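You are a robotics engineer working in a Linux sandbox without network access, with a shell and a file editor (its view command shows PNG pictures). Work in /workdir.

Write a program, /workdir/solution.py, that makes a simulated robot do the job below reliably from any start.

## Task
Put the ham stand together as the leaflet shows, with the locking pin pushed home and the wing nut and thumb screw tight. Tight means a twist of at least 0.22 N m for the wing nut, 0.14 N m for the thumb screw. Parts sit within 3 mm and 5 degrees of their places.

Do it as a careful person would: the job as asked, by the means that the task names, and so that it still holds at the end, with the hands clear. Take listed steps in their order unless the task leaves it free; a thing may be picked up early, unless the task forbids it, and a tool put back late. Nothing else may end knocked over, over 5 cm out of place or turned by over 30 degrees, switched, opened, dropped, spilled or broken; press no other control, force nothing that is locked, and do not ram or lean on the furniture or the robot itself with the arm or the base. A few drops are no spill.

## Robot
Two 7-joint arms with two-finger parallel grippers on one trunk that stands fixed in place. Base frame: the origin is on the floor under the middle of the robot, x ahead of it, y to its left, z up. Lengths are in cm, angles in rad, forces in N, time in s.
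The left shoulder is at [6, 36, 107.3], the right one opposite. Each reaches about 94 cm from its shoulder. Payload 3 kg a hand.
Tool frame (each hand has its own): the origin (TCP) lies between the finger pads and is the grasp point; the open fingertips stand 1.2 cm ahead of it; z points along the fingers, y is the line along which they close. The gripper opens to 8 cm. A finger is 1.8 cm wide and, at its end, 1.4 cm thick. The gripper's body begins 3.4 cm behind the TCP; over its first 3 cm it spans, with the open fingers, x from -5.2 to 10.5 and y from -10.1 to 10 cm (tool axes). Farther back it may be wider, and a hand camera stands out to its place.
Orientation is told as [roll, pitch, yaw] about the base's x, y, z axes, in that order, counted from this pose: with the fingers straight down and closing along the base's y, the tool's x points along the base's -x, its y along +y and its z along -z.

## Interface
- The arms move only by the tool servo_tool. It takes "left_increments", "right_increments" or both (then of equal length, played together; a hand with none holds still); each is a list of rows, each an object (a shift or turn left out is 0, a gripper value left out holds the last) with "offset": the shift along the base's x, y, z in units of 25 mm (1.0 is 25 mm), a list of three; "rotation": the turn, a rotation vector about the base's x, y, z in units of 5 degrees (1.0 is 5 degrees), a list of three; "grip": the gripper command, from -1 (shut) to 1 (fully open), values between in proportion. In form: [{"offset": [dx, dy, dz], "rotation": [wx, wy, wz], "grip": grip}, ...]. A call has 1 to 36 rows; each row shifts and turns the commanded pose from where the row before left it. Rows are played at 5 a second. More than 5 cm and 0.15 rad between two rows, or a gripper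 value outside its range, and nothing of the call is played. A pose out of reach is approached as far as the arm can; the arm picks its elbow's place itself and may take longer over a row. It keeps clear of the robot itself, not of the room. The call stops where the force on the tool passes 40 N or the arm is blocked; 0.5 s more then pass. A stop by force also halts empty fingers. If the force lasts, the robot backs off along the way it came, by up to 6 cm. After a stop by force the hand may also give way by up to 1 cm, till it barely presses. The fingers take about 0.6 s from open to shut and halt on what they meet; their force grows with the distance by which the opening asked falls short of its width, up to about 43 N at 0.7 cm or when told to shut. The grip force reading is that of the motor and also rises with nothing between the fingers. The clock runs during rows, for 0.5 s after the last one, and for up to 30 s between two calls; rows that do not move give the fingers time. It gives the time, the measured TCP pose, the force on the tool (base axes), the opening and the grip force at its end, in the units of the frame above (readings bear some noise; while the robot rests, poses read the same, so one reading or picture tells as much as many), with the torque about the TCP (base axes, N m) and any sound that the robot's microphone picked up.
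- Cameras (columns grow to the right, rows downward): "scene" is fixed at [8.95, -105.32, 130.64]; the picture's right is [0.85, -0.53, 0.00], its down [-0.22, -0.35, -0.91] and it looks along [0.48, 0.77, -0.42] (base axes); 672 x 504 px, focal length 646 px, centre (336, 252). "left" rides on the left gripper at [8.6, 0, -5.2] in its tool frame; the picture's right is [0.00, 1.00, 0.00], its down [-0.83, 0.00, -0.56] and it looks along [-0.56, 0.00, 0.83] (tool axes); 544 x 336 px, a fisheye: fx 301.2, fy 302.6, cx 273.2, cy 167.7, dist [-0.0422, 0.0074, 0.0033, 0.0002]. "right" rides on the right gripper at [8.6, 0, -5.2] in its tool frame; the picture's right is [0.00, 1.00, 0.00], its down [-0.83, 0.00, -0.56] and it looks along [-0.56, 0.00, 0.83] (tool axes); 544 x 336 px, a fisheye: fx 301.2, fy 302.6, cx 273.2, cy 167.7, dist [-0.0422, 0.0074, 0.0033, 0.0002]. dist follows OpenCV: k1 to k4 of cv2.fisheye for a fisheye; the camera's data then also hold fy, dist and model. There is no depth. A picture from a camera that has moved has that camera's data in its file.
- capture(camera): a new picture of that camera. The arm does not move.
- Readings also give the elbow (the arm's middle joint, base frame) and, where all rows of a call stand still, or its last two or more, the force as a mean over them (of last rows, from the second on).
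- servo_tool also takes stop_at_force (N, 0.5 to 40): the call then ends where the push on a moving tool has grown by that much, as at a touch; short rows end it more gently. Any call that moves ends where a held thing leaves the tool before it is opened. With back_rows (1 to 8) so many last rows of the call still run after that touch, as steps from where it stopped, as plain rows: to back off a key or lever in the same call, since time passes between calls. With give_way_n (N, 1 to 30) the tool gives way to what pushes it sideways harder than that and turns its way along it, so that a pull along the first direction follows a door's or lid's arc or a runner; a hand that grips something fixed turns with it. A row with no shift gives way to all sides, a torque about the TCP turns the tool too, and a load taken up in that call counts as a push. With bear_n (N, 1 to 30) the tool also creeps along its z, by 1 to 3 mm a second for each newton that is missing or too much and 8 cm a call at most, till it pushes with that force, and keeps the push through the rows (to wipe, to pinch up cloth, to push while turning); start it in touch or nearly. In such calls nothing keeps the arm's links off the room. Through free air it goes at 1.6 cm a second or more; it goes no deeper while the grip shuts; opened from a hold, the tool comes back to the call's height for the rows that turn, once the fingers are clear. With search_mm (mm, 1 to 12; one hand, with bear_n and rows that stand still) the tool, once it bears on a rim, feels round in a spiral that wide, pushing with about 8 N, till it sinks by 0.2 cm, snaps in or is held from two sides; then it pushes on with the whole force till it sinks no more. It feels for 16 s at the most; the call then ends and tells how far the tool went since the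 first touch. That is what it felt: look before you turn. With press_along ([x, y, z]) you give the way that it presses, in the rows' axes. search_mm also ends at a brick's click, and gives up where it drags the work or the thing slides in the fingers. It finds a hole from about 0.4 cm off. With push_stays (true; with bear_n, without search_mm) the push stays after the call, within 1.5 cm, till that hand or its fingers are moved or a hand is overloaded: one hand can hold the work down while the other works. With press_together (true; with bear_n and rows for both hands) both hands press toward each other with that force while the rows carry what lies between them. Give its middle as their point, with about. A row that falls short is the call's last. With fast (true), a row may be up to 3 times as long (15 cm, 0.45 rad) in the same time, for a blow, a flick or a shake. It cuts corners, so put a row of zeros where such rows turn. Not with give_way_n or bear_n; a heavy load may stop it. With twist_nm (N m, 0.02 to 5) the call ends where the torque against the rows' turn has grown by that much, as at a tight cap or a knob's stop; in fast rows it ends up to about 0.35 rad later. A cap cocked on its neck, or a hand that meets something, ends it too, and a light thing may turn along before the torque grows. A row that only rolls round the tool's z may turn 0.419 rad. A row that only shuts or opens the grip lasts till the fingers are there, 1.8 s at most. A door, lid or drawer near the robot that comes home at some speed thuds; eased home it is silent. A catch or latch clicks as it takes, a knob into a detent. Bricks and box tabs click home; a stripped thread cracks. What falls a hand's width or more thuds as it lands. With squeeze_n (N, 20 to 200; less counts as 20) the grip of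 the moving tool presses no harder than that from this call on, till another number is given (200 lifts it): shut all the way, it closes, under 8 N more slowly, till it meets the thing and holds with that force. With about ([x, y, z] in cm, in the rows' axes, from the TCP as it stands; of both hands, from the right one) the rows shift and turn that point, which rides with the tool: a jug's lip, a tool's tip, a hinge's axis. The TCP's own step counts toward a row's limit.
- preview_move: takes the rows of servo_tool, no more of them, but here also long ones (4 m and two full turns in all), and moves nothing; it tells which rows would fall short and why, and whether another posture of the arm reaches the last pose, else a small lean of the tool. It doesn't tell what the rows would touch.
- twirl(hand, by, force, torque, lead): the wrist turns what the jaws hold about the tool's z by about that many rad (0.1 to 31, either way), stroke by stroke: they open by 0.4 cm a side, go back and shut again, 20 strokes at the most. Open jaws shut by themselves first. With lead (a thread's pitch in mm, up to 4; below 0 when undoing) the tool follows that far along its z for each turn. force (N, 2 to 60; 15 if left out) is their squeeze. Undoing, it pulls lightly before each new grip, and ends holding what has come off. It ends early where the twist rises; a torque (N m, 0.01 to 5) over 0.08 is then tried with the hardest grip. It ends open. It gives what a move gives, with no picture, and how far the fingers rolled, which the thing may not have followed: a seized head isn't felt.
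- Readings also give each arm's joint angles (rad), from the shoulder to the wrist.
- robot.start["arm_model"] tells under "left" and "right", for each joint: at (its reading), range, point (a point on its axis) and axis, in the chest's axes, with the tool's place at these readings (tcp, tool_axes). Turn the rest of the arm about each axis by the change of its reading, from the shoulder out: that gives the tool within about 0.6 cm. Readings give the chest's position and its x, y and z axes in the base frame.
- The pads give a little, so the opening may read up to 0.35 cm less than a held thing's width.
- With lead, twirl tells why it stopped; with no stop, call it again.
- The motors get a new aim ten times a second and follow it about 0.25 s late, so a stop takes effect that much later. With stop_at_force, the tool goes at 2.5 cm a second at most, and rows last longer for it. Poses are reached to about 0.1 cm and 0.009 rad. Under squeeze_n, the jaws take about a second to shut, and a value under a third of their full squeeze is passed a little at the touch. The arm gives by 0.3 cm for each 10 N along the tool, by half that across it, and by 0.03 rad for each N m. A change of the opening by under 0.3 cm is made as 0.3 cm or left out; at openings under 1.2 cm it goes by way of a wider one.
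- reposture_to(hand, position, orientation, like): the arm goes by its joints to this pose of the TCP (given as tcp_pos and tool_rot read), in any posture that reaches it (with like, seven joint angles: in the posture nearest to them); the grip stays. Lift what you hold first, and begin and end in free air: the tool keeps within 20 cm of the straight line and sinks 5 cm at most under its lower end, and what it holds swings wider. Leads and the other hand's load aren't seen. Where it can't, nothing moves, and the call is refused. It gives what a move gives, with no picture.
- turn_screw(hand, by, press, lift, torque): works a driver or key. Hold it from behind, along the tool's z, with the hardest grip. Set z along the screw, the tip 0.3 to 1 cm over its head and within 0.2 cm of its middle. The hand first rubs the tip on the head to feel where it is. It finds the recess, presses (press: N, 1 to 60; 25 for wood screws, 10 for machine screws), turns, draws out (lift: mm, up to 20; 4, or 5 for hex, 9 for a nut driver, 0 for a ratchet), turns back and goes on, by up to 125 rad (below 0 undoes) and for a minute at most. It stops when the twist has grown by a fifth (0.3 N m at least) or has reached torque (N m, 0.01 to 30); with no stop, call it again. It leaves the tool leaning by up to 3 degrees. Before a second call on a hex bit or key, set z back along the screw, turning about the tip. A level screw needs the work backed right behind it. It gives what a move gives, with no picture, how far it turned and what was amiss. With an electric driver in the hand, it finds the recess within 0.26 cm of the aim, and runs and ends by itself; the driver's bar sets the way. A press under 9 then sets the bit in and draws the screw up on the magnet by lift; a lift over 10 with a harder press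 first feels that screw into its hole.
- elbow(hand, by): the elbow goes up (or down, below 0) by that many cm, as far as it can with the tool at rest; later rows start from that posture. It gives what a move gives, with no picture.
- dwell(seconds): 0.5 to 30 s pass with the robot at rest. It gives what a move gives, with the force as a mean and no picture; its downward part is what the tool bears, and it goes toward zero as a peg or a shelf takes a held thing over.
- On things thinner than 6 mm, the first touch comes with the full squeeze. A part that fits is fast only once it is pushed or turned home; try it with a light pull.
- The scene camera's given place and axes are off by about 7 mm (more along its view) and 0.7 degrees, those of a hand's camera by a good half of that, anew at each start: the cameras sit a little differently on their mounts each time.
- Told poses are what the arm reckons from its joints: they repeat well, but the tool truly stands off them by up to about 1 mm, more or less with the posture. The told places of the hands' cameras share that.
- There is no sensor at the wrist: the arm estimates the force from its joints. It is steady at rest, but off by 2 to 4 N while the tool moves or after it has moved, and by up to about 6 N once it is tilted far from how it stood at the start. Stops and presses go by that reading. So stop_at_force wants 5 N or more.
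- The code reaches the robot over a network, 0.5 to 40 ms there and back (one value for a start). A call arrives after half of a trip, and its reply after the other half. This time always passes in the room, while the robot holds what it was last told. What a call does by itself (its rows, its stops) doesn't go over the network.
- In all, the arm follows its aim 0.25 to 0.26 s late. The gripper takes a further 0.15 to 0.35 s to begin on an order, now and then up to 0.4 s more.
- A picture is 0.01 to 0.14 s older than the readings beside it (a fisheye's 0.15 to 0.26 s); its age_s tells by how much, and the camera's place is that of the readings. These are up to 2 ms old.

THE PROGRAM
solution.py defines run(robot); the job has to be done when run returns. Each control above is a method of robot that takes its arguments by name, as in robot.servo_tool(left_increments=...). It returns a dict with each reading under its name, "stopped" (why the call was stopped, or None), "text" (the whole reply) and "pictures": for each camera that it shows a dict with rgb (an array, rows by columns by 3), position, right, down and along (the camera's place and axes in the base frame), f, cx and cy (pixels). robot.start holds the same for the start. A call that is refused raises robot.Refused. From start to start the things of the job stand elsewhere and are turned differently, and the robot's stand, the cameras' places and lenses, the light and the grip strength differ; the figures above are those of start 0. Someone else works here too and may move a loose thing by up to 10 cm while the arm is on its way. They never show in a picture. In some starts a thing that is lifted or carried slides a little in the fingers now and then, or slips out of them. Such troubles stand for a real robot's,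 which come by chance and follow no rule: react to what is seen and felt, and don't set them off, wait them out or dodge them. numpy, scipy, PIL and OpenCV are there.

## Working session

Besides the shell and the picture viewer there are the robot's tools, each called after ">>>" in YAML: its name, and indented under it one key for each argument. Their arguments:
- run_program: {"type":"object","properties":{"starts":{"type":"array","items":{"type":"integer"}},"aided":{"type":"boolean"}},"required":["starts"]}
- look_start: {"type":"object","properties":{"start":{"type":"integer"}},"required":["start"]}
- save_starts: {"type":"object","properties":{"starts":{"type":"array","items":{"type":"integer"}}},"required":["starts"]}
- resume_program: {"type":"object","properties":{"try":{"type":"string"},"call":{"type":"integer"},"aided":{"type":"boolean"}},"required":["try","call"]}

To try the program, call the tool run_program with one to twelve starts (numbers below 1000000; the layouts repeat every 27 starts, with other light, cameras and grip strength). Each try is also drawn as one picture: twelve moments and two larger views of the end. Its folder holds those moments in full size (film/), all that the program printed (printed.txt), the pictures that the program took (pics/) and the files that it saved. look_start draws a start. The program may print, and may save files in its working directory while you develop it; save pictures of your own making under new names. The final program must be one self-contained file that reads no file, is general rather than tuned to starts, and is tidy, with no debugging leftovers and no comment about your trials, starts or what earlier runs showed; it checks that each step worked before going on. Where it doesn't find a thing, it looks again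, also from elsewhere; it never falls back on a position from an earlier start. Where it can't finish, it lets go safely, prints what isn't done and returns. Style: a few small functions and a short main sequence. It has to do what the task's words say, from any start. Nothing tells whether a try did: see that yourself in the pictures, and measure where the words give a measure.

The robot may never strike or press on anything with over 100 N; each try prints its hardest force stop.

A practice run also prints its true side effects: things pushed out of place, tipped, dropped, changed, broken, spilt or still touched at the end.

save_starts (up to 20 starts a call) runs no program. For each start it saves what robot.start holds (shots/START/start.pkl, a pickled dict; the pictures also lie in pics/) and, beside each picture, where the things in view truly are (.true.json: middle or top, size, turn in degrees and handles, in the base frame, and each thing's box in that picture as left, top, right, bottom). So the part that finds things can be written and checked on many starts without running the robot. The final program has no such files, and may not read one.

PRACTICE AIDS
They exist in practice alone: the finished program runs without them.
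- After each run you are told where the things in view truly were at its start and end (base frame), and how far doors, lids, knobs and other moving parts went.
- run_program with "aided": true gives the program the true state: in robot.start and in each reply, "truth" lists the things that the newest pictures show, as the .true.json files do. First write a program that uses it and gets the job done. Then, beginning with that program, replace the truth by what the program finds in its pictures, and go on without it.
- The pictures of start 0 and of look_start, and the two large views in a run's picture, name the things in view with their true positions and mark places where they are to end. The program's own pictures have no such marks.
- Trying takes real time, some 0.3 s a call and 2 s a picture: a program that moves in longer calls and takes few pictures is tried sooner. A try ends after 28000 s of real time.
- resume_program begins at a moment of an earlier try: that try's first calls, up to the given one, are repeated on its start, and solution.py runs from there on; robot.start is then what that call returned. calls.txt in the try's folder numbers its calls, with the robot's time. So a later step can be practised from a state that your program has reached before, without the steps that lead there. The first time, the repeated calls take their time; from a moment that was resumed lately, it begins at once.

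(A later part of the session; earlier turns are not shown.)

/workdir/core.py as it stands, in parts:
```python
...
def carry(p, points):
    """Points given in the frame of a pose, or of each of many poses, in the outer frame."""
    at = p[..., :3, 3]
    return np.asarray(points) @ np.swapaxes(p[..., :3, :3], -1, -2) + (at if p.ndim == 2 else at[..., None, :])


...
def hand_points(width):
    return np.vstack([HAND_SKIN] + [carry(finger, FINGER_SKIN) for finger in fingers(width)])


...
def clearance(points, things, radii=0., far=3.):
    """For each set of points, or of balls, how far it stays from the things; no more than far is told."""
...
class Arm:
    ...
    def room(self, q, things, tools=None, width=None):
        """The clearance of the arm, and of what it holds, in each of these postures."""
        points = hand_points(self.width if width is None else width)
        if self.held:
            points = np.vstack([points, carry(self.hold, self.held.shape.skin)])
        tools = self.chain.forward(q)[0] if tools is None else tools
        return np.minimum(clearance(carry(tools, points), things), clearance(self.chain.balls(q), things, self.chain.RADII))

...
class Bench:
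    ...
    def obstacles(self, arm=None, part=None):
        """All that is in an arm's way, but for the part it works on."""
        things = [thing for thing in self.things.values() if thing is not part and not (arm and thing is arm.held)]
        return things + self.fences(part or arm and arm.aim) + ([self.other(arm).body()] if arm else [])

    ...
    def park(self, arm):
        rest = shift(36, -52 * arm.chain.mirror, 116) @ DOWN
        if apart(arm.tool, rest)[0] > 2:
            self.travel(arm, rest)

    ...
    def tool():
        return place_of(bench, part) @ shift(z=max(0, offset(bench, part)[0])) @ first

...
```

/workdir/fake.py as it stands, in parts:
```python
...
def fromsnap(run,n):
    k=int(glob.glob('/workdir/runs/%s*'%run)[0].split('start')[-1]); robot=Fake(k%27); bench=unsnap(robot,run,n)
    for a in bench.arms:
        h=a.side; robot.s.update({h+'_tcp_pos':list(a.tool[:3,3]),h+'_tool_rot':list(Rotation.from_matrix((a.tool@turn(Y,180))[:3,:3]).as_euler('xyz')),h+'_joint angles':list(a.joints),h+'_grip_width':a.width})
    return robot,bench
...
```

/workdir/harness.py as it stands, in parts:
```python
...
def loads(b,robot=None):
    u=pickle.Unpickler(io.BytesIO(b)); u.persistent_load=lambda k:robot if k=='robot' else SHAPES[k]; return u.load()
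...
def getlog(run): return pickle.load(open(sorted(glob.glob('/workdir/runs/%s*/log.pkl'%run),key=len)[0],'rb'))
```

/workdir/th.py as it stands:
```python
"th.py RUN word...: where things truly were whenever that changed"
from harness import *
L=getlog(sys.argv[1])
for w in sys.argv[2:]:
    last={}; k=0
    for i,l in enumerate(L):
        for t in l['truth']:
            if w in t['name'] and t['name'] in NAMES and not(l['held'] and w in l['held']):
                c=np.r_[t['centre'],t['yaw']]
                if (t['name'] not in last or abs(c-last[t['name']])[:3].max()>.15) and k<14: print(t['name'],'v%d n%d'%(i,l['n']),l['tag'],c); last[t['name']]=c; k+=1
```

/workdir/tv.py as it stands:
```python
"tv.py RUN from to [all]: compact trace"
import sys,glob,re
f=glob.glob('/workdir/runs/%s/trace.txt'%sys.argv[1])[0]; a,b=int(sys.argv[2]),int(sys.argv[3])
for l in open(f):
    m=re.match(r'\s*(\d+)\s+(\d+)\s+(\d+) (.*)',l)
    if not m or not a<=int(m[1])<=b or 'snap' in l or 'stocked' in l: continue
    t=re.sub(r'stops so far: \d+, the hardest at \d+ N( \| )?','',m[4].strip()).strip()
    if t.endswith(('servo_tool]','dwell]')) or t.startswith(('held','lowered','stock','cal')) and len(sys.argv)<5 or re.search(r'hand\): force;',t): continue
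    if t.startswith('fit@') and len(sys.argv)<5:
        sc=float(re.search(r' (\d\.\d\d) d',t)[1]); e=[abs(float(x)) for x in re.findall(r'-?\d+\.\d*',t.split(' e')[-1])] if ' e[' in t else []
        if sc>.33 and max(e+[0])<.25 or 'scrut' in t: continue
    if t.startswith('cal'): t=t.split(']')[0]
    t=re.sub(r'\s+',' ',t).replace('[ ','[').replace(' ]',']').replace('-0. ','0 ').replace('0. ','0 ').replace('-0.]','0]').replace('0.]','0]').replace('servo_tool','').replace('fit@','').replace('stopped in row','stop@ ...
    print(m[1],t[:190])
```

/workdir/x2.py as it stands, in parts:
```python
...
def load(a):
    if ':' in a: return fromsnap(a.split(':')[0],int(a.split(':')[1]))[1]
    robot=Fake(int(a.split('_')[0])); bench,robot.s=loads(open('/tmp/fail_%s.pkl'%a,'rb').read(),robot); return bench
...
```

```bash
cd /workdir; for r in 138 141 112 133; do echo == $r; awk '/INSTALL dish/{f=1} /INSTALL upright/{f=0} f' runs/035_start$r/trace.txt | grep -v -E 'snap|dwell' | cut -c1-4,16-190 | sed 's/  */ /g' | grep -E 'pick|held|bear|lowered|inspect|stop|align' | tail -9; python th.py 035_start$r drip | tail -2; done; grep -n "NAMES" harness.py | head -2 | cut -c1-500
```

```text
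== 138
 220 bear right 5 [-0.03 0.03 -0.02] [-0.3 0.1 -0. ] [[-0.1, 0.0, 3.8]] [0.25 0.02 0.29]
 220 lowered [0. 0. 0.] [0. 0. 0.]
 224 fit@inspect v46 dish 0.42 d[-0.01 -0.02 0.28] [ 2.2 -0.1 0.1] e[-0. -0.1 -0. ]
 224 fit@inspect v46 base 0.68 d[ 0.01 -0.02 0. ] [0.1 0. 0. ] e[-0.1 0.1 -0. ]
 227 fit@inspect v47 dish 0.42 d[0.02 0.08 0.05] [ 1.3 0. -0.1] e[ 0. -0. 0.]
 227 fit@inspect v47 base 0.63 d[ 0.02 -0.01 0.01] [0. 0. 0.] e[-0.1 0.1 -0. ]
 230 fit@inspect v48 dish 0.40 d[-0. -0.02 -0.09] [-1.3 0.2 0.3] e[ 0. -0.1 -0.1]
 230 fit@inspect v48 base 0.61 d[0.02 0.02 0.01] [-0. 0.1 0.1] e[-0. 0.1 -0. ]
 230 inspected [0.22 0.09 2.11]
drip dish v46 n224 dish [ 72.8 -27.4  83.6 -90. ]
drip dish v159 n1152 wing nut [ 73.3 -28.6  83.6 -89. ]
== 141
 218 fit@refit_held v47 dish 0.47 d[0. 0. 0.] [0. 0. 0.] e[ 0. 0.1 -0. ]
 218 fit@refit_held v47 dish 0.48 d[0. 0. 0.] [0. 0. 0.] e[ 0. 0.1 -0. ]
 218 fit@align v47 base 0.65 d[ 0.02 -0.01 -0. ] [ 0. -0. -0.] e[-0. 0. -0.]
 221 [221 servo_tool] stopped in row 4 (right hand): force; 
 222 bear right 5 [ 0.02 0.03 -0.16] [-0.4 -0.1 -0. ] [[-0.2, -1.6, 3.2]] [0.28 0.08 0.48]
 222 lowered [0. 0. 0.] [0. 0. 0.]
 226 fit@inspect v48 dish 0.44 d[0.02 0.03 0.19] [-1.7 -0.7 -1.1] e[-0.1 0.2 -0. ]
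 226 fit@inspect v48 base 0.73 d[-0.02 -0.01 -0. ] [ 0. 0.1 -0. ] e[-0. 0. -0.]
 226 inspected [0.19 0.06 2.14]
drip dish v47 n218 dish [ 71.7 -23.   84.2 -94. ]
drip dish v48 n226 dish [ 71.9 -23.1  83.5 -94. ]
== 112
 236 fit@align v53 base 0.58 d[0.04 0.05 0.03] [-0. 0. -0.] e[ 0. -0. 0.1]
 239 fit@refit_held v54 dish 0.34 d[-0. 0.02 0.02] [ 0. -0.1 0.1] e[-0. -0.1 0.1]
 239 fit@refit_held v54 dish 0.34 d[0. 0. 0.] [0. 0. 0.] e[-0. -0.1 0.1]
 239 fit@refit_held v54 dish 0.35 d[0. 0. 0.] [0. 0. 0.] e[-0. -0.1 0.1]
 239 fit@align v54 base 0.59 d[-0.02 -0.03 -0.01] [0. 0. 0.1] e[-0. -0.1 0.1]
 242 lowered [0. 0. 0.] [0. 0. 0.]
 246 fit@inspect v55 dish 0.44 d[0.06 0.06 0.07] [-0.1 -0.1 -0.4] e[ 0.1 -0. 0.1]
 246 fit@inspect v55 base 0.62 d[ 0.01 0. -0.01] [-0. 0. -0.1] e[ 0. -0.1 0. ]
 246 inspected [0.08 0.08 0.29]
drip dish v55 n246 dish [ 58.2 -11.2  83.3  88. ]
drip dish v68 n328 pin [ 57.9 -11.3  83.3  87. ]
== 133
 240 fit@refit_held v56 dish 0.44 d[0. 0. 0.] [0. 0. 0.] e[-0.1 0. 0.1]
 240 fit@refit_held v56 dish 0.44 d[0. 0. 0.] [0. 0. 0.] e[-0.1 0. 0.1]
 240 fit@align v56 base 0.62 d[-0. 0.01 -0. ] [-0. -0. 0.] e[0. 0. 0.]
 246 [246 servo_tool] stopped in row 5 (right hand): force; 
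 247 bear right 5 [ 0. -0.08 -0.08] [ 0.3 -0.1 -0. ] [[-2.9, 0.5, 7.4]] [0.29 0.07 0.51]
 247 lowered [0. 0. 0.] [0. 0. 0.]
 251 fit@inspect v57 dish 0.47 d[ 0.04 -0.03 0.03] [-0.8 -0.9 -0.1] e[-0. -0.1 0.1]
 251 fit@inspect v57 base 0.63 d[-0.01 -0.02 0.01] [ 0. -0. 0.] e[0. 0. 0.]
 251 inspected [0.02 0.07 1.2 ]
drip dish v70 n343 pin [ 57.3 -26.7  83.3 -93. ]
drip dish v119 n568 washer [ 57.1 -26.8  83.3 -93. ]
6:from lay import NAMES,SH,truepose,layout
```

```bash
cd /workdir; python tv.py 035_start141 330 440 all | grep -v "^[0-9]* close" | cut -c1-170 | grep -A22 "INSTALL washer" | head -30; echo; python tv.py 035_start141 560 600 all | cut -c1-170 | tail -22; python th.py 035_start141 wing
```

```text
409 INSTALL washer
409 pick washer right cost 9.5 w2.45 at [0.25 0 1.02] z [-0.26 0 -0.97] to [73. -9. 102.]
414 check v78 washer 0.58 d[0.04 0.02 0] [0 0.1 -6.1] e[0 0.1 0]
424 shut right 2.45 37.2 [0.9, -1.1, 0.7]
427 refit_held v79 washer 0.51 d[0.01 0.03 0] [-0.2 0.3 0.3] e[0 0 0]
427 refit_held v79 washer 0.52 d[0 0 0] [0 0 0] e[0 0 0]
427 refit_held v79 washer 0.50 d[0 0 0] [0 0 0] e[0 0 0]
427 held 2.41 tilt 15
430 refit_held v80 washer 0.60 d[0 0.01 -0.02] [-0.1 0.4 0.3] e[0 0 0]
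430 refit_held v80 washer 0.62 d[0 0 0] [0 0 0] e[0 0 0]
430 refit_held v80 washer 0.64 d[0 0 0] [0 0 0] e[0 0 0]
430 align v80 upright 0.50 d[-0.07 -0.01 0] [0.1 0.1 0.3] e[0 -0.1 0]
433 refit_held v81 washer 0.61 d[0 0.01 -0.01] [-0.2 -0.3 1.] e[0 0.1 0]
433 refit_held v81 washer 0.63 d[0 0 0] [0 0 0] e[0 0.1 0]
433 refit_held v81 washer 0.64 d[0 0 0] [0 0 0] e[0 0.1 0]
433 align v81 upright 0.62 d[0 0.02 -0.02] [0.1 0 0] e[0 -0.1 0]

562 refit_held v109 wing nut 0.41 d[0 0 0] [0 0 0] e[-0.1 0 0.1]
562 refit_held v109 wing nut 0.42 d[0 0 0] [0 0 0] e[-0.1 0 0.1]
562 align v109 board 0.42 d[0 -0.03 0] [0.1 0 -0.1] e[0 0.1 0]
568 put_down v110 wing nut 0.39 d[0.25 0.09 -0.04] [-0.1 5. -3.6] e[0 0.1 -0.1]
568 pick wing nut left cost 7.9 w3.92 at [-0.13 0.66 1.58] z [0.19 -0.95 -0.26] to [73. -9. 102.]
573 check v111 wing nut 0.35 d[0.02 -0.08 -0.03] [0 0.1 3.5] e[0 0 -0.1]
583 shut left 3.7 37.1 [-2.4, -0.2, 1.5]
586 refit_held v112 wing nut 0.44 d[0.05 -0.03 0.04] [2.4 3. 1.3] e[0.1 0 -0.1]
586 refit_held v112 wing nut 0.49 d[0 0 0] [0 0 0] e[0.1 0 -0.1]
586 refit_held v112 wing nut 0.52 d[-0.03 0.05 0.1] [-1.3 4.9 -1.4] e[0 0 0.1]
586 held 3.7 tilt 23
589 refit_held v113 wing nut 0.45 d[0 -0.01 0.01] [-0.1 -0.2 -1.] e[0.1 0 0]
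589 refit_held v113 wing nut 0.45 d[0 0 0] [0 0 0] e[0.1 0 0]
589 refit_held v113 wing nut 0.47 d[0 0 0] [0 0 0] e[0.1 0 0]
589 align v113 upright 0.37 d[0.01 0.01 0.01] [0 0 0] e[0 0 0]
592 refit_held v114 wing nut 0.45 d[0 -0.01 0.02] [-0.3 -0.2 -0.4] e[0 0 0]
592 refit_held v114 wing nut 0.46 d[0 0 0] [0 0 0] e[0 0 0]
592 refit_held v114 wing nut 0.48 d[0 0 0] [0 0 0] e[0 0 0]
592 align v114 upright 0.47 d[-0.01 -0.01 0] [0 0 0] e[0 0 0]
598 [598 ] stop@ 5 (left hand): the held thing left the tool; 
598 Trouble: the wing nut has slipped out
598 at run:1749 work:1740 install:1725 spin_on:1658 bear:494 play:470 note:466
wing nut v0 n4 none [73.2 11.  82.1 95. ]
wing nut v79 n427 washer [73.1 10.7 83.7 93. ]
wing nut v80 n430 washer [72.5 10.8 82.2 93. ]
wing nut v90 n486 wing nut [60.8  2.7 82.1 32. ]
wing nut v110 n568 wing nut [60.   3.2 82.2 -2. ]
wing nut v115 n605 wing nut [ 72.8  -8.9 103.8 -69. ]
wing nut v143 n770 wing nut [ 72.8  -8.9 103.  -51. ]
```

```bash
cd /workdir; python tv.py 035_start112 368 390 all | cut -c1-170 | grep -v refit_held; echo; python tv.py 035_start112 486 500 all | cut -c1-170 ; python th.py 035_start112 wing | head -5;  grep -E "hardest at" runs/035_start112/trace.txt | grep -v "at [0-9] N\|at [12][0-9] N" | head -2 | cut -c1-250
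```

```text
373 check v75 washer 0.43 d[-0.07 -0.03 -0.02] [0 0.1 3.3] e[0 -0.1 0]
379 shut right 2.4 42.8 [-2.1, 2.5, -1.7]
382 held 2.38 tilt 15
386 align v77 upright 0.29 d[-0.02 -0.12 -0.01] [0.6 0.1 -0.3] e[0 -0.1 0.1]
389 align v78 upright 0.16 d[0 0 0] [0 0 0] e[0 -0.1 0.1]
389 Trouble: the upright is not where it was
389 at run:1749 work:1740 install:1725 stand_in:1442 offer:1436 hover:1310 align:1301

487 inspect v98 washer 0.73 d[0 0.07 0.09] [0.3 0.1 1.4] e[0 0.1 0]
487 inspect v98 upright 0.57 d[0 0.01 -0.01] [0 0 0] e[0 0.1 0]
487 inspected [0.1 0.06 0.37]
487 INSTALL wing nut
487 pick wing nut left cost 7.2 w3.94 at [0 -0.95 0.88] z [0 1. 0] to [57. -25. 102.]
492 check v99 wing nut 0.17 d[0 0 0] [0 0 0] e[3.5 -0.5 1.4]
498 check v101 wing nut 0.13 d[0 0 0] [0 0 0] e[3.5 -0.5 1.4]
498 Trouble: the wing nut is not where it was
498 at run:1749 work:1740 install:1725 spin_on:1656 offer:1435 fetch:1388 pick:1274 take:1257 seize:1238 check:1033
wing nut v0 n4 none [54.9 16.8 82.1 94. ]
wing nut v95 n468 washer [55.  16.7 85.6 95. ]
wing nut v96 n471 washer [ 51.5  17.2  80.7 166. ]
wing nut v124 n591 wing nut [ 69.5  19.4  82.1 157. ]
wing nut v129 n622 wing nut [ 57.3 -25.4 103.8 118. ]
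```

```bash
cd /workdir; python tv.py 035_start133 286 331 all | cut -c1-170 | grep -v refit_held; echo; python tv.py 035_start133 462 475 all | cut -c1-170 ; echo;  python tv.py 035_start133 527 604 | cut -c1-170; python th.py 035_start133 collar | head -8
```

```text
286 inspect v62 upright 0.58 d[0.02 0.08 -0.13] [0.1 0.2 0.1] e[0 0.2 -0.1]
286 inspect v62 base 0.69 d[-0.01 0.1 -0.05] [0.2 0 0.1] e[0 0.1 0]
286 inspected [-0.03 0.01 0.21]
286 INSTALL pin
286 pick pin right cost 5.5 w1.96 at [0.35 0 7.] z [-0.87 0 -0.5] to [55. -40 85.]
291 check v63 pin 0.45 d[0.03 -0.03 0.01] [0.1 0.1 -0.8] e[0 0 0.1]
301 shut right 1.88 33.0 [0.3, 0.4, -0.1]
304 held 1.88 tilt 31
314 align v67 base 0.41 d[0.01 0.03 0.02] [-0.1 -0.1 -0.1] e[0 0.1 0]
319 align v69 base 0.40 d[-0.01 0.04 0.01] [-0.1 0 0.1] e[0 0.2 0]
322 shut left 0.0 25.6 [1.5, 0.0, -1.2]
325 bear right 10 [-0.38 -0.08 0.17] [-0.1 -0.3 -0.1] [[-6.5, 3.6, -1.7], [7.1, 2.4, -0.4]] [5.32 0.14 0.35]
326 bear right 10 [0 0.02 0.01] [0 -0.1 0.1] [[-6.6, 3.4, -1.5], [10.0, 1.8, -0.4]] [5.32 0.13 0.44]
327 bear right 16 [-0.18 0 0.05] [0 -0.2 0.1] [[-10.4, 5.0, -0.5], [13.8, 1.1, -1.7]] [5.14 0.17 0.61]
328 bear right 22 [-0.29 -0.07 0.03] [0 -0.2 -0.1] [[-15.5, 6.9, 0.1], [21.3, 0.0, -0.9]] [4.86 0.2 0.84]
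329 bear right 28 [-0.6 0.08 -0.01] [0 0.2 0.1] [[-16.6, 7.4, 0.2], [16.5, -0.2, -0.2]] [4.25 0.19 0.61]
330 bear right 28 [-0.72 0 0.08] [0 -0.3 -0.2] [[-16.9, 7.8, 0.2], [21.4, -0.1, -1.0]] [3.54 0.23 0.91]
331 Trouble: the pin has slipped out
331 at run:1749 work:1740 install:1725 lock:1573 push_home:1526 bear:494 play:470 note:466

462 inspect v95 pin 0.41 d[-0.07 0.2 -0.01] [-0.5 0.2 -1.] e[-0.1 0.1 0.1]
462 inspect v95 base 0.52 d[0 -0.03 0.01] [0.1 0 0] e[0 0.1 0]
462 inspected [-0.04 0.22 0.64]
462 INSTALL collar
462 pick collar right cost 0.7 w2.20 at [3.05 0 7.1] z [0 0 -1.] to [57. -38. 101.]
467 check v96 collar 0.08 d[0 0 0] [0 0 0] e[-0.6 -5.8 0.1]
473 check v98 collar 0.08 d[0 0 0] [0 0 0] e[-0.6 -5.8 0.1]
473 Trouble: the collar is not where it was
473 at run:1749 work:1740 install:1725 stand_in:1442 offer:1435 fetch:1388 pick:1274 take:1257 seize:1238 check:1033

527 INSTALL collar
527 pick collar right cost 0.9 w2.20 at [3.05 0.1 7.09] z [0 -0.26 -0.97] to [57. -38. 101.]
531 check v114 collar 0.33 d[0.05 -0.05 -0.01] [0 0 -0.1] e[0 -6.2 0]
540 shut right 2.16 33.3 [2.0, 1.1, 0.3]
543 refit_held v115 collar 0.27 d[0 0 0] [0 0 0] e[0.1 -6.2 -0.1]
543 refit_held v115 collar 0.27 d[0 0 0] [0 0 0] e[0.1 -6.2 -0.1]
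543 refit_held v115 collar 0.27 d[0 0 0] [0 0 0] e[0.1 -6.2 -0.1]
546 refit_held v116 collar 0.25 d[0 0 0] [0 0 0] e[-0.3 -6.1 0.1]
546 refit_held v116 collar 0.26 d[0 0 0] [0 0 0] e[-0.3 -6.1 0.1]
546 refit_held v116 collar 0.26 d[0 0 0] [0 0 0] e[-0.3 -6.1 0.1]
549 refit_held v117 collar 0.23 d[0 0 0] [0 0 0] e[-0.3 -6.1 0]
549 refit_held v117 collar 0.21 d[0 0 0] [0 0 0] e[-0.3 -6.1 0]
549 refit_held v117 collar 0.22 d[0 0 0] [0 0 0] e[-0.3 -6.1 0]
557 inspect v118 collar 0.37 d[0.06 0.07 0.04] [0.1 -0.4 0.5] e[-0.3 -6.1 0.1]
557 inspected [0.05 0.1 0.64]
557 INSTALL washer
557 pick washer right cost 5.0 w2.45 at [0 0 1.05] z [0 0 -1.] to [56. -41. 102.]
558 Trouble: the right arm finds no free way
558 at run:1749 work:1740 install:1725 stand_in:1442 offer:1435 fetch:1388 pick:1274 take:1257 seize:1237 travel:569 route:561
561 Trouble: the right arm finds no free way
561 at run:1749 work:1733 take_stock:1196 find_tops:1114 travel:569 route:561
563 [563 ] stop@ 7 (right hand): the force on the tool passed its limit at 56 N (the readings are from after the stop); 
564 [564 ] stop@ 4 (right hand): the force on the tool passed its limit at 50 N (the readings are from after the stop); 
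566 [566 ] heard: thud, thud
604 Trouble: the collar is out of its place
604 at run:1749 work:1733 take_stock:1209 review:1189
hoof collar v0 n4 none [ 67.   16.5  85.3 -90. ]
hoof collar v96 n467 collar [ 67.6  22.4  85.3 -90. ]
hoof collar v118 n557 collar [ 56.9 -31.8 104.9 -93. ]
hoof collar v119 n568 washer [  82.2  -11.    83.9 -172. ]
hoof collar v158 n713 collar [ 56.6 -37.9 104.9  88. ]
```

```bash
cd /workdir; python tv.py 035_start133 387 462 all | cut -c1-190 | grep -v -E "refit_held|align|scrut|close"; python th.py 035_start133 pin base; for r in 112 138 141; do echo == $r; awk '/INSTALL pin/{f=1} /INSTALL collar/{f=0} f' runs/035_start$r/trace.txt | cut -c1-4,16-190 | sed 's/  */ /g' | grep -E 'pick|shut|bear' | tail -12; done
```

```text
387 cal [0.62 0.52 0.57 0.57 0.57 0.5 0.5 0.57 0.58 0.52 0.53 0.53
387 INSTALL pin
387 pick pin right cost 3.7 w1.96 at [0.4 0 6.8] z [-1. 0 0] to [67. 9. 82.]
391 check v85 pin 0.58 d[0 -0.01 0] [0.1 0 0] e[0 0 0]
399 shut right 1.88 33.4 [-2.6, 0.4, 1.2]
402 held 1.88 tilt 29
414 put_down v89 pin 0.52 d[-0.03 -0.05 -0.01] [1.5 -2.6 -0.1] e[0 -0.1 0]
414 pick pin right cost 4.7 w1.96 at [0.82 0 7.28] z [-0.87 0 -0.5] to [54. -40 85.]
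418 check v90 pin 0.55 d[0.02 0 0.01] [0 -0.1 0] e[0 -0.1 0]
428 shut right 1.88 32.7 [-1.4, 0.9, 1.4]
431 held 1.88 tilt 30
440 shut left 0.0 26.2 [-0.4, -0.3, 0.9]
444 bear right 10 [-0.61 -0.04 0.11] [-0.1 -0.1 0.3] [[-1.9, -1.4, -1.4], [6.9, -1.6, 0.5]] [4.65 0.14 0.19]
445 bear right 10 [-0.21 -0.02 0.03] [0 -0.2 0] [[-2.1, -1.4, -1.3], [7.3, -1.0, -0.2]] [4.44 0.16 0.36]
446 bear right 16 [-0.85 0.08 -0.01] [0 0 0] [[-2.6, -0.7, -1.1], [7.7, -1.1, -0.4]] [3.59 0.13 0.36]
447 bear right 16 [-0.83 0 0] [-0.1 -0.1 -0.1] [[-2.6, -1.0, -1.1], [7.1, -1.2, -1.1]] [2.76 0.14 0.39]
448 bear right 16 [-1.03 0.06 -0.05] [0.1 0.2 0] [[-2.6, -1.0, -1.4], [5.6, -1.1, 0.8]] [1.72 0.1 0.22]
449 bear right 16 [-0.93 0.05 0.02] [-0.1 -0.1 0.1] [[-2.6, -0.9, -1.3], [7.0, -1.3, -0.3]] [0.79 0.11 0.31]
450 bear right 16 [-0.86 0.03 0] [0.1 0 -0.1] [[-2.6, -0.7, -1.0], [7.5, -0.2, -0.8]] [-0.07 0.11 0.28]
451 bear right 16 [-0.26 -0.05 0.01] [-0.1 -0.3 -0.2] [[-7.9, 3.9, -0.2], [13.8, -2.0, -1.5]] [-0.32 0.11 0.61]
457 inspect v94 pin 0.19 d[0 0 0] [0 0 0] e[0 -0.1 0.1]
457 inspect v94 base 0.42 d[-0.2 0 0] [0.1 0 -0.7] e[0 0.1 0]
462 inspect v95 pin 0.41 d[-0.07 0.2 -0.01] [-0.5 0.2 -1.] e[-0.1 0.1 0.1]
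462 inspect v95 base 0.52 d[0 -0.03 0.01] [0.1 0 0] e[0 0.1 0]
462 inspected [-0.04 0.22 0.64]
462 INSTALL collar
462 pick collar right cost 0.7 w2.20 at [3.05 0 7.1] z [0 0 -1.] to [57. -38. 101.]
locking pin v0 n4 none [ 60.6   7.   83.2 -90. ]
locking pin v65 n310 pin [ 66.5 -40.   85.   89. ]
locking pin v69 n319 pin [ 65.5 -40.   85.1  88. ]
locking pin v70 n343 pin [ 64.7 -39.4  83.   84. ]
locking pin v89 n414 pin [69.4  5.  82.4 30. ]
locking pin v94 n457 pin [ 59.  -40.3  85.2  88. ]
ham stand base v0 n4 none [ 72.  -28.9  83.5  90. ]
ham stand base v22 n80 none [ 68.4 -28.4  83.5  85. ]
ham stand base v23 n83 none [ 63.6 -27.4  83.5  80. ]
ham stand base v24 n86 none [ 58.5 -26.7  83.5  85. ]
ham stand base v25 n89 none [ 57.7 -26.6  83.5  89. ]
ham stand base v70 n343 pin [ 57.2 -26.7  83.5  87. ]
== 112
 309 shut left 0.0 29.6 [-0.5, 1.1, -1.3]
 312 bear right 10 [-0.27 0.08 -0.01] [-0. -0.1 -0. ] [[0.1, -0.1, 0.0], [8.4, 0.8, 0.2]] [5.11 0.09 0.11]
 313 bear right 16 [-0.44 -0.04 0.11] [-0.3 -0.3 -0.2] [[-5.1, 1.1, 1.6], [13.9, 0.5, -0.1]] [4.67 0.13 0.48]
 314 bear right 16 [-0.15 -0.06 -0.03] [ 0.1 -0. -0.1] [[-6.0, 0.9, 1.4], [13.7, 0.7, 0.0]] [4.52 0.09 0.51]
 315 bear right 22 [-0.69 0.04 0.03] [-0.1 -0.1 0.1] [[-7.8, 0.9, 1.4], [14.7, 0.6, -1.0]] [3.83 0.11 0.53]
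 316 bear right 22 [-0.65 0.01 -0.02] [0. 0. 0.] [[-7.8, 0.8, 1.4], [14.9, 0.0, -0.2]] [3.18 0.09 0.53]
 317 bear right 22 [-0.71 0. -0.01] [0. 0. 0.] [[-7.6, 0.8, 1.4], [15.0, 0.2, 0.7]] [2.47 0.09 0.53]
 318 bear right 22 [-0.78 0.03 0.01] [ 0. -0.1 -0.1] [[-8.5, 1.0, 1.5], [14.0, 0.9, -2.9]] [1.69 0.08 0.67]
 319 bear right 22 [-0.75 0.02 -0.01] [0. 0. 0.] [[-8.6, 1.2, 1.8], [15.0, 0.4, -2.1]] [0.94 0.07 0.67]
 320 bear right 22 [-0.76 0.03 0. ] [-0. -0. 0.1] [[-8.6, 1.1, 1.3], [15.2, 0.6, -1.9]] [0.18 0.07 0.64]
 321 bear right 22 [-0.61 -0.04 0.01] [-0. -0. -0.2] [[-11.4, 3.4, 1.7], [17.0, -0.4, -2.9]] [-0.43 0.09 0.73]
 322 bear right 22 [-0.05 -0.01 0. ] [-0. -0.1 0. ] [[-12.8, 4.0, 2.0], [21.3, -1.2, -2.5]] [-0.47 0.08 0.83]
== 138
 276 shut left 1.88 36.4 [0.1, -0.1, 1.3]
 308 shut right 0.76 36.1 [-1.2, 0.5, -0.8]
 309 bear right 20 [0.12 0.02 0.02] [-0.1 -0.3 -0.1] [[0.2, -0.7, 1.5], [-3.6, -2.3, 19.6]] 
 310 bear left 10 [ 0.49 -0.01 0.04] [0.1 0.1 0.2] [[-7.6, 0.1, 1.9], [-3.4, -2.3, 19.2]] [4.8 0.1 0.36]
 311 bear left 10 [ 0.29 -0.01 0.01] [-0.1 -0. -0.1] [[-7.3, 0.7, 0.5], [-3.5, -2.4, 19.2]] [4.51 0.12 0.32]
 312 bear left 16 [ 0.97 -0.01 0. ] [0. 0. 0.] [[-8.1, 0.0, 2.0], [-3.4, -2.3, 19.0]] [3.54 0.13 0.32]
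 313 bear left 16 [0.93 0.03 0. ] [0. 0. 0.] [[-8.5, 0.9, 1.0], [-3.1, -2.3, 18.7]] [2.61 0.11 0.32]
 314 bear left 16 [ 0.98 0.02 -0.01] [0. 0. 0.] [[-7.0, -1.1, 1.1], [-2.9, -2.4, 19.4]] [1.63 0.09 0.32]
 315 bear left 16 [ 1.02 -0.01 -0.01] [0.1 0. 0.1] [[-8.8, -0.3, 2.4], [-3.0, -2.2, 19.0]] [0.61 0.08 0.36]
 316 bear left 16 [0.51 0. 0.01] [-0. 0.1 -0.1] [[-18.3, 5.5, 2.8], [-2.2, -1.2, 19.7]] [0.1 0.09 0.4 ]
 317 bear left 16 [ 0.01 -0.01 0. ] [-0. 0. -0.1] [[-18.0, 5.4, 2.4], [-2.4, -1.2, 19.4]] [0.09 0.1 0.38]
 320 bear right 2 [-0.04 0.02 -0.02] [ 0.4 -0.2 -0.1] [[-2.0, 0.5, 1.5], [0.1, 0.0, 2.0]] 
== 141
 361 bear left 10 [ 0.11 -0.02 -0.03] [ 0.1 -0.1 0.2] [[-9.2, 3.3, 2.6], [2.0, -3.4, 19.8]] [4.92 0.01 0.46]
 362 bear left 16 [ 0.51 -0.05 0.02] [ 0.1 -0. 0.1] [[-11.2, 4.2, 2.3], [2.1, -3.2, 19.9]] [4.41 0.03 0.5 ]
 363 bear left 16 [ 0.64 -0.04 -0.03] [-0. 0. -0.1] [[-11.2, 3.6, 2.8], [1.7, -3.7, 20.2]] [3.77 0.02 0.47]
 364 bear left 16 [ 0.5 -0.02 0.04] [-0. 0.1 0.1] [[-10.3, 4.1, 3.3], [2.4, -1.9, 19.5]] [3.27 0.03 0.37]
 365 bear left 16 [ 0.53 -0.09 -0.02] [ 0. -0. 0.1] [[-11.8, 3.6, 3.3], [2.2, -1.9, 19.7]] [2.74 0.03 0.46]
 366 bear left 16 [ 0.47 -0.01 0.01] [-0. -0.1 0. ] [[-11.4, 3.2, 2.5], [4.2, -2.1, 19.9]] [2.27 0.03 0.55]
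 367 bear left 16 [ 0.57 -0.04 -0.02] [0. 0. 0.] [[-11.2, 4.4, 3.0], [2.8, -3.9, 21.0]] [1.69 0.01 0.55]
 368 bear left 16 [ 0.55 -0.04 0. ] [ 0. 0.1 -0. ] [[-10.5, 3.8, 2.2], [4.1, -2.6, 19.7]] [1.14 0.01 0.46]
 369 bear left 16 [ 0.65 -0.04 0.02] [-0.1 -0.1 -0.2] [[-9.9, 2.6, 1.6], [4.0, -3.3, 19.6]] [0.49 0.04 0.46]
 370 bear left 16 [ 0.44 -0.04 0. ] [0.2 0.2 0.1] [[-14.7, 7.3, 3.3], [4.1, -3.0, 19.2]] [0.05 0.02 0.3 ]
 371 bear left 16 [ 0. -0.01 0. ] [0. 0. 0.] [[-16.1, 7.8, 4.1], [3.2, -3.8, 19.6]] [0.05 0.03 0.3 ]
 374 bear right 2 [-0.04 -0.02 -0.02] [0.2 0.2 0.1] [[-1.7, 0.3, 0.1], [2.7, -0.8, 3.2]] 
```

```bash
cd /workdir; cat > x15.py <<'E'
from fake import *
import warnings; warnings.simplefilter('ignore')
for n in (557,558,561):
    robot,b=fromsnap('035_start133',n); arm=b.arms[1]
    print(n,arm.tool[:3,3].round(1),arm.tool[:3,2].round(2),arm.tool[:3,0].round(2),arm.joints,arm.width)
    print(' low',arm.chain.low.round(2),'high',arm.chain.high.round(2))
    for t in b.obstacles(arm) if b.things else []:
        r=arm.room(arm.joints[None],[t])[0]
        if r<2.5: print('  ',t.name,round(r,2),round(clearance(carry(arm.tool,hand_points(arm.width))[None],[t])[0],2))
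    try: b.park(arm); print('parked')
    except Exception as e: print(repr(e))
E
OMP_NUM_THREADS=1 python x15.py; awk '$1>=556 && $1<=568' runs/035_start133/trace.txt | cut -c1-220 | grep -v fit@; python th.py 035_start133 base upright | tail -5
```

```text
557 [ 55.7 -34.9 111.4] [ 0.27 -0.01 -0.96] [ 0.96 -0.05  0.27] [-1.78   0.853  2.042  2.309 -0.932  1.171 -2.41 ] 4.28
 low [-2.66 -1.63 -1.36  0.65 -1.96  0.32 -3.53] high [2.66 1.63 1.36 2.89 1.96 2.97 1.96]
   collar 1.41 1.44
NoWay('the right arm finds no free way')
558 [ 55.7 -34.9 111.4] [ 0.27 -0.01 -0.96] [ 0.96 -0.05  0.27] [-1.78   0.853  2.042  2.309 -0.932  1.171 -2.41 ] 4.28
 low [-2.66 -1.63 -1.36  0.65 -1.96  0.32 -3.53] high [2.66 1.63 1.36 2.89 1.96 2.97 1.96]
   collar 1.41 1.44
NoWay('the right arm finds no free way')
561 [ 54.8 -34.8 114.8] [ 0.27 -0.01 -0.96] [ 0.96 -0.05  0.27] [-1.801  0.876  2.121  2.274 -0.894  1.251 -2.423] 6.28
 low [-2.66 -1.63 -1.36  0.65 -1.96  0.32 -3.53] high [2.66 1.63 1.36 2.89 1.96 2.97 1.96]
parked
 557 1154 1212    inspected [0.05 0.1  0.64]
 557 1154 1212 == snap 557 collar
 557 1154 1212 INSTALL washer
 557 1154 1213   pick washer right cost 5.0 w2.45 at [0.   0.   1.05] z [ 0.  0. -1.] to [ 56. -41. 102.]
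 558 1156 1216 Trouble: the right arm finds no free way
 558 1156 1216    at run:1749 work:1740 install:1725 stand_in:1442 offer:1435 fetch:1388 pick:1274 take:1257 seize:1237 travel:569 route:561
 558 1156 1216 == snap 558 trouble
 560 1161 1222 stock ('washer',)
 561 1172 1231 Trouble: the right arm finds no free way
 561 1172 1231    at run:1749 work:1733 take_stock:1196 find_tops:1114 travel:569 route:561
 561 1172 1231 == snap 561 trouble
 563 1181 1238    [563 servo_tool] stopped in row 7 (right hand): the force on the tool passed its limit at 56 N (the readings are from after the stop); the commanded pose is now the measured one
 564 1182 1240    [564 servo_tool] stopped in row 4 (right hand): the force on the tool passed its limit at 50 N (the readings are from after the stop); the commanded pose is now the measured one
 564 1182 1240 stock ('washer',)
 566 1199 1259    [566 servo_tool] heard: thud, thud
ham stand base v25 n89 none [ 57.7 -26.6  83.5  89. ]
ham stand base v70 n343 pin [ 57.2 -26.7  83.5  87. ]
upright arm v0 n4 none [ 75.   22.1  92.4 -90. ]
upright arm v62 n286 upright [ 57.5 -37.8  92.1  89. ]
upright arm v70 n343 pin [ 56.7 -37.9  92.   87. ]
```

```bash
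cd /workdir; sed -n 1,200p harness.py | grep -n -E "LOG.append|def |class " | cut -c1-260; cat > x16.py <<'E'
from harness import *
import glob
for r in sorted(glob.glob('runs/03[3-5]_start*')):
    r=r[5:]
    try: L=getlog(r)
    except Exception as e: continue
    if len(L)<60: continue
    k=[k for k in L[0] if 'joint' in k or k=='q']
    if not k: print(L[0].keys()); break
    for side in('left','right'):
        q=np.array([l[k[0]] for l in L if l['side']==side])
        print(r,side,len(q),'q3',np.percentile(q[:,2],[0,10,50,90,100]).round(1),'q5',np.percentile(q[:,4],[0,10,50,90,100]).round(1))
E
OMP_NUM_THREADS=1 python x16.py
```

```text
9:class Robot:
10:    def __init__(s,r): s.r=r; s.start=r.start; s.Refused=r.Refused; s.n=0; s.truth={}; s.texts=[]; s.up(r.start)
11:    def up(s,r):
14:    def __getattr__(s,k):
16:        def g(**kw):
23:def dumps(o):
26:def loads(b,robot=None):
30:def init(s,arm):
32:    LOG.append(dict(n=arm.robot.n,side=arm.side,lens=s.lens,tool=s.tool,width=arm.width,mount=arm.mount,held=arm.held and arm.held.name,tag=CUR.get('tag'),things={k:t.pose for k,t in b.things.items()} if b else {},truth=list(arm.robot.truth.values())))
36:def fit2(loose,views,others,*a,**kw):
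42:def snap(robot,o,tag=''):
44:def unsnap(robot,run,n):
46:def main(go):
47:    def run(robot):
53:def seed(bench,s):
58:def whichstart(): return int(os.getcwd().split('start')[-1].split('_')[0])
59:class Offline(View):
60:    def __init__(s,l,arm=None):
65:def things_of(l,fitted=True):
71:def picture(v,things,others=(),size=520,crop=None,gamma=.7,pad=15,label='',dots=True):
82:def tile(ims,f='/tmp/a.png',width=1600):
91:def getlog(run): return pickle.load(open(sorted(glob.glob('/workdir/runs/%s*/log.pkl'%run),key=len)[0],'rb'))
dict_keys(['n', 'side', 'lens', 'tool', 'width', 'mount', 'held', 'tag', 'things', 'truth', 'fits'])
```

```bash
cd /workdir; sed -n 9,45p harness.py | cut -c1-240; cat fake.py | head -70 | cut -c1-220; ls runs/035_start133 | head -30 | tr '\n' ' '
```

```text
class Robot:
    def __init__(s,r): s.r=r; s.start=r.start; s.Refused=r.Refused; s.n=0; s.truth={}; s.texts=[]; s.up(r.start)
    def up(s,r):
        for t in r.get('truth',[]) or []: s.truth[t['name'],round(t['centre'][1]/4) if 'block' in t['name'] else 0]=t
        s.last={**s.__dict__.get("last",{}),**r}
    def __getattr__(s,k):
        f=getattr(s.r,k)
        def g(**kw):
            r=f(**kw); s.n+=1; s.up(r)
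            ex=[l for l in r['text'].split('\n') if l.strip() and 'joints allow' not in l and not l.startswith(('left_','right_','chest','clock','head','stops so far'))]
            ex=[l.replace("the commanded pose now lies on the row's line, as far along as the tool got","").replace("the force on the tool changed by as much as was asked","force") for l in ex]
            if ex and k not in('capture','preview_move'): print('   [%d %s] %s'%(s.n,k,' | '.join(ex)[:400]))
            return r
        return g
def dumps(o):
    f=io.BytesIO(); p=pickle.Pickler(f); ids={id(v):k for k,v in SHAPES.items()}
    p.persistent_id=lambda x:'robot' if isinstance(x,Robot) else ids.get(id(x)); p.dump(o); return f.getvalue()
def loads(b,robot=None):
    u=pickle.Unpickler(io.BytesIO(b)); u.persistent_load=lambda k:robot if k=='robot' else SHAPES[k]; return u.load()
LOG=[]; CUR={}
_init=View.__init__
def init(s,arm):
    _init(s,arm); b=CUR.get('bench')
    LOG.append(dict(n=arm.robot.n,side=arm.side,lens=s.lens,tool=s.tool,width=arm.width,mount=arm.mount,held=arm.held and arm.held.name,tag=CUR.get('tag'),things={k:t.pose for k,t in b.things.items()} if b else {},truth=list(arm.robot.truth
    s.log=LOG[-1]
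View.__init__=init
_fit=core.fit
def fit2(loose,views,others,*a,**kw):
    r=_fit(loose,views,others,*a,**kw)
    for v in views:
        if hasattr(v,'log'): v.log.setdefault('fits',{}).update({t.name:(t.pose,float(x)) for t,x in zip(loose,r)}); v.log['mount']=v.arm.mount
    return r
core.fit=fit2
def snap(robot,o,tag=''):
    open('snap%d.pkl'%robot.n,'wb').write(dumps(o)); print('== snap',robot.n,tag)
def unsnap(robot,run,n):
    robot.n=n; return loads(open(sorted(glob.glob('/workdir/runs/%s*/snap%d.pkl'%(run,n)),key=len)[0],'rb').read(),robot)
"dev only: kinematic stand-in for the robot; no pictures"
from harness import *
import harness
class Fake(Robot):
    class Refused(Exception): pass
    def __init__(s,k):
        s.start=pickle.load(open(f'/workdir/shots/{k}/start.pkl','rb')); s.s={a:b for a,b in s.start.items() if a not in('pictures','arm_model')}; s.n=0; s.truth={}; s.rows=0; s.last=s.s
        s.ch={h:Chain(s.start,h) for h in('left','right')}; s.want=0; s.worst=(9,None)
        for h,c in s.ch.items(): c.low,c.high=np.transpose(s.start['arm_model'][h]['range'])+[[.03],[-.03]]; c.low[3]=.5
    def dwell(s,**k): s.n+=1; return dict(s.s,stopped=None,text='')
    def capture(s,camera): s.n+=1; return dict(text='',pictures={camera:s.start['pictures'][camera]})
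    def servo_tool(s,about=None,**k):
        s.n+=1
        for h,c in s.ch.items():
            rows=k.get(h+'_increments'); 
            if not rows: continue
            assert len(rows)<=36
            T=read_pose(s.s,h); q=np.array(s.s[h+'_joint angles']); s.rows+=len(rows)
            for r in rows:
                st=np.r_[np.array(r.get('offset',(0,0,0)))*2.5,np.radians(r.get('rotation',(0,0,0)))*5]
                assert np.linalg.norm(st[:3])<5 and np.linalg.norm(st[3:])<.42
                T=nudge(T,st); q=c.solve(T[None],q,pull=0,rounds=3)[0][0]
                if 'grip' in r: s.s[h+'_grip_width']=max((r['grip']+1)*4,s.want-.08 if r['grip']<=-1 else 0)
            T=c.forward(q[None])[0][0]; s.s[h+'_tcp_pos']=list(T[:3,3]); s.s[h+'_tool_rot']=list(Rotation.from_matrix((T@turn(Y,180))[:3,:3]).as_euler('xyz')); s.s[h+'_joint angles']=list(q)
        return dict(s.s,stopped=None,text='')
core.fit=lambda loose,*a,**k:np.ones(len(loose))*.5
def fromsnap(run,n):
    k=int(glob.glob('/workdir/runs/%s*'%run)[0].split('start')[-1]); robot=Fake(k%27); bench=unsnap(robot,run,n)
    for a in bench.arms:
        h=a.side; robot.s.update({h+'_tcp_pos':list(a.tool[:3,3]),h+'_tool_rot':list(Rotation.from_matrix((a.tool@turn(Y,180))[:3,:3]).as_euler('xyz')),h+'_joint angles':list(a.joints),h+'_grip_width':a.width})
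    return robot,bench
Fake.twirl=lambda s,**k:dict(s.s,stopped='twist',text='twist')
calls.txt film film.png log.pkl pics printed.txt snap1019.pkl snap1059.pkl snap129.pkl snap160.pkl snap189.pkl snap219.pkl snap251.pkl snap286.pkl snap331.pkl snap387.pkl snap462.pkl snap473.pkl snap527.pkl snap557.pkl snap558.pkl snap561.pkl snap604.pkl snap679.pkl snap69.pkl snap713.pkl snap749.pkl snap874.pkl snap926.pkl snap960.pkl 
```

```bash
cd /workdir; cat > x16.py <<'E'
"joint drift in snapshots"
from harness import *
import glob
for r in sys.argv[1:]:
    ns=sorted(int(f.split('snap')[-1][:-4]) for f in glob.glob('runs/%s/snap*.pkl'%r))
    B=[loads(open('runs/%s/snap%d.pkl'%(r,n),'rb').read()) for n in ns]
    for k in (0,1): print(r,'LR'[k],' '.join('%d:%.1f/%.1f'%(n,b.arms[k].joints[2],b.arms[k].joints[4]) for n,b in zip(ns,B) if max(abs(b.arms[k].joints[[2,4]]))>.6))
E
OMP_NUM_THREADS=1 python x16.py $(cd runs; ls -d 03[45]_start*); python - <<'E'
import pickle
s=pickle.load(open('/workdir/shots/0/start.pkl','rb'));print(s['arm_model']['right']['range'])
E
```

```text
034_start110 L 197:0.1/-1.1 444:2.4/-0.6 495:2.4/-0.6 514:2.6/-0.3 516:2.6/-0.3 518:2.6/-0.3 520:2.6/-0.3
034_start110 R 328:0.1/-0.7 514:0.1/-0.7 516:0.1/-0.6 518:0.1/-0.6 520:0.1/-0.6
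034_start111 L 400:0.8/0.3 465:-0.7/-0.5 492:-0.7/-0.5 526:-0.7/-0.5 784:2.4/-0.7 1035:2.4/-0.7
034_start111 R 721:-0.9/-0.1 784:-0.8/0.4 1035:-0.7/0.4 1086:-0.7/0.4 1278:-1.3/0.2 1328:-0.8/0.5
034_start114 L 313:-0.6/-0.5 467:0.5/-0.8 1187:2.4/-0.6 1352:2.4/-0.6 1598:2.4/-0.7 1761:2.4/-0.7 1810:2.4/-0.7 1970:1.2/-0.8 2019:2.4/-0.6 2172:2.4/-0.6
034_start114 R 382:0.2/-0.7 498:-0.7/-0.0 582:-0.6/0.5
034_start118 L 108:0.7/-1.6 773:0.8/-0.4
034_start118 R 514:-1.0/0.4 836:-0.7/-0.2
035_start112 L 152:1.1/-0.9 185:0.7/-0.3 215:1.1/-1.0 246:1.0/-0.9 278:1.1/-0.7 561:-0.6/-0.5
035_start112 R 
035_start133 L 189:0.5/-1.1 219:0.7/-0.7 286:0.8/-0.1 331:-0.1/-0.7 462:0.9/-0.6 527:2.4/-0.7 557:2.4/-0.7 558:2.4/-0.7 561:2.5/-0.4 604:2.4/-0.7
035_start133 R 160:0.8/-0.5 251:0.7/-0.3 331:1.2/-0.9 387:0.9/0.8 473:0.8/-0.7 527:1.1/-0.8 557:2.0/-0.9 558:2.0/-0.9 561:2.1/-0.9 604:2.0/-0.5 679:1.4/-1.1 713:1.9/-0.6 749:1.8/-0.5 874:2.0/-0.6 926:1.1/0.4 960:1.1/0.3 1019:2.0/-0.6 1059:2.0/-0.5
035_start138 L 266:-0.1/1.1 324:-0.8/0.5 360:-0.7/-0.6 391:-0.7/-0.6
035_start138 R 
035_start141 L 319:-0.6/-0.5 378:0.0/-0.9 598:1.4/0.0 889:2.4/-0.7
035_start141 R 164:0.3/-0.8 319:0.9/-0.6
[[-2.86234, 2.86234], [-1.72788, 1.72788], [-2.86234, 2.86234], [0.10472, 3.03687], [-2.86234, 2.86234], [-0.57596, 3.12414], [-3.64774, 2.07694]]
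```

```bash
cd /workdir; python tv.py 035_start133 840 960 all | cut -c1-190 | grep -v -E "refit_held|align|scrut|close" | head -50; python th.py 035_start133 wing | tail -4;  python tv.py 035_start112 0 2000 | grep -E "passed its limit" | cut -c1-150
```

```text
841 stroke 60 of 60 w1.48 [-1.3, 2.3, 1.3] -0.1 [(44.0, 103.3)]
843 stroke 60 of 60 w3.84 [-0.2, 3.0, 1.8] -0.05 [(-16.0, 103.2)]
845 stroke 60 of 60 w1.52 [-1.6, 1.6, 0.6] -0.03 [(-82.0, 103.2)]
847 stroke 60 of 60 w1.48 [-0.5, 1.0, 2.2] -0.16 [(-136.0, 103.2)]
849 stroke 60 of 60 w3.84 [-0.4, 1.5, 0.1] -0.01 [(164.0, 103.2)]
851 stroke 60 of 60 w1.52 [-0.7, 1.0, 1.7] 0.02 [(94.0, 103.2)]
853 stroke 60 of 60 w1.48 [0.1, 1.5, 1.6] -0.08 [(44.0, 103.1)]
855 stroke 60 of 60 w3.84 [-2.2, 2.0, 0.9] 0.0 [(-16.0, 103.1)]
857 stroke 60 of 60 w1.52 [-1.5, 1.6, 2.0] -0.21 [(-84.0, 103.1)]
859 stroke 60 of 60 w1.44 [-1.6, -0.4, 3.7] 0.07 [(-136.0, 103.1)]
861 stroke 60 of 60 w3.84 [-0.5, 0.8, 1.8] 0.07 [(164.0, 103.1)]
863 [863 ] stop@ 4 (right hand): the torque grew by the amount asked; 
863 stroke 10 of 60 w1.56 [-0.3, 2.2, 1.4] -0.07 [(148.0, 103.0)]
874 Trouble: the wing nut is not in its place
874 at run:1749 work:1740 install:1725 spin_on:1661 run_down:1630 inspect:1422
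877 stock ('wing nut',)
910 find_tops v183 base 0.52 d[-0.06 0.04 -0.01] [0 0 0.1] e[0 0 0]
910 cal [0.62 0.52 0.59 0.57 0.55 0.49 0.47 0.54 0.51 0.24
926 cal [0.64 0.55 0.59 0.56 0.56 0.49 0.47 0.53 0.56 0.56 0.59 0.53
926 INSTALL wing nut
930 check v189 upright 0.39 d[-0.03 0 -0.04] [-0.1 -0.1 0.2] e[0 -0.1 0]
932 [932 ] stop@ 4 (right hand): the torque grew by the amount asked; 
932 stroke 13 of 60 w1.56 [0.1, 1.5, 2.6] -0.02 [(145.0, 103.0)]
940 inspect v191 wing nut 0.43 d[0.02 -0.03 -0.06] [0.7 0.3 0] e[-0.1 0 0]
940 inspect v191 upright 0.41 d[-0.03 0.02 0.01] [0 -0.1 0.1] e[0 -0.1 0]
940 inspect v191 wing nut 0.43 d[0.02 -0.03 -0.05] [0.4 1.1 14.9] e[-0.1 0 0]
940 inspect v191 upright 0.40 d[0 -0.01 0.01] [0 0 0] e[0 -0.1 0]
940 inspected [0.08 0.04 0.79]
944 check v192 upright 0.48 d[0.01 -0.1 -0.04] [0.2 0.2 -0.4] e[0 -0.2 0]
945 wring right tilt 0 heading 199 [(145.0, 103.0)]
949 twist 4 -0.08 5.44 [(145.0, 103.0)]
950 shut right 1.48 33.0 [-1.1, 2.9, 2.1]
953 twist 2 0.37 1.52 [(138.0, 103.0)]
956 twist 2 0.51 1.52 [(135.0, 103.0)]
956 wrung True [(135.0, 103.0)]
960 inspect v193 wing nut 0.54 d[0.01 -0.09 -0.09] [0.3 -0.2 -9.5] e[0 -0.1 -0.1]
960 inspect v193 upright 0.45 d[-0.06 -0.04 -0.05] [0.1 0 -0.1] e[0 -0.2 -0.1]
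960 inspect v193 wing nut 0.53 d[-0.01 -0.01 -0.01] [0.3 0.5 5.2] e[0 0 0]
960 inspect v193 upright 0.51 d[0.01 0 0] [0 0 0] e[0 -0.3 -0.2]
960 inspected [0.22 0.13 0.99]
960 INSTALL thumb screw
960 pick thumb screw right cost 0.6 w2.90 at [0 0 3.95] z [0 0 -1.] to [57. -35. 107.]
wing nut v0 n4 none [55.7 10.  82.1  1. ]
wing nut v168 n782 wing nut [ 56.5 -40.9 103.8 162. ]
wing nut v171 n868 wing nut [ 56.4 -40.9 103.  148. ]
323 [323 ] stop@ 1 (right hand): the force on the tool passed its limit at 40 N (the readings are from after the stop); 
```

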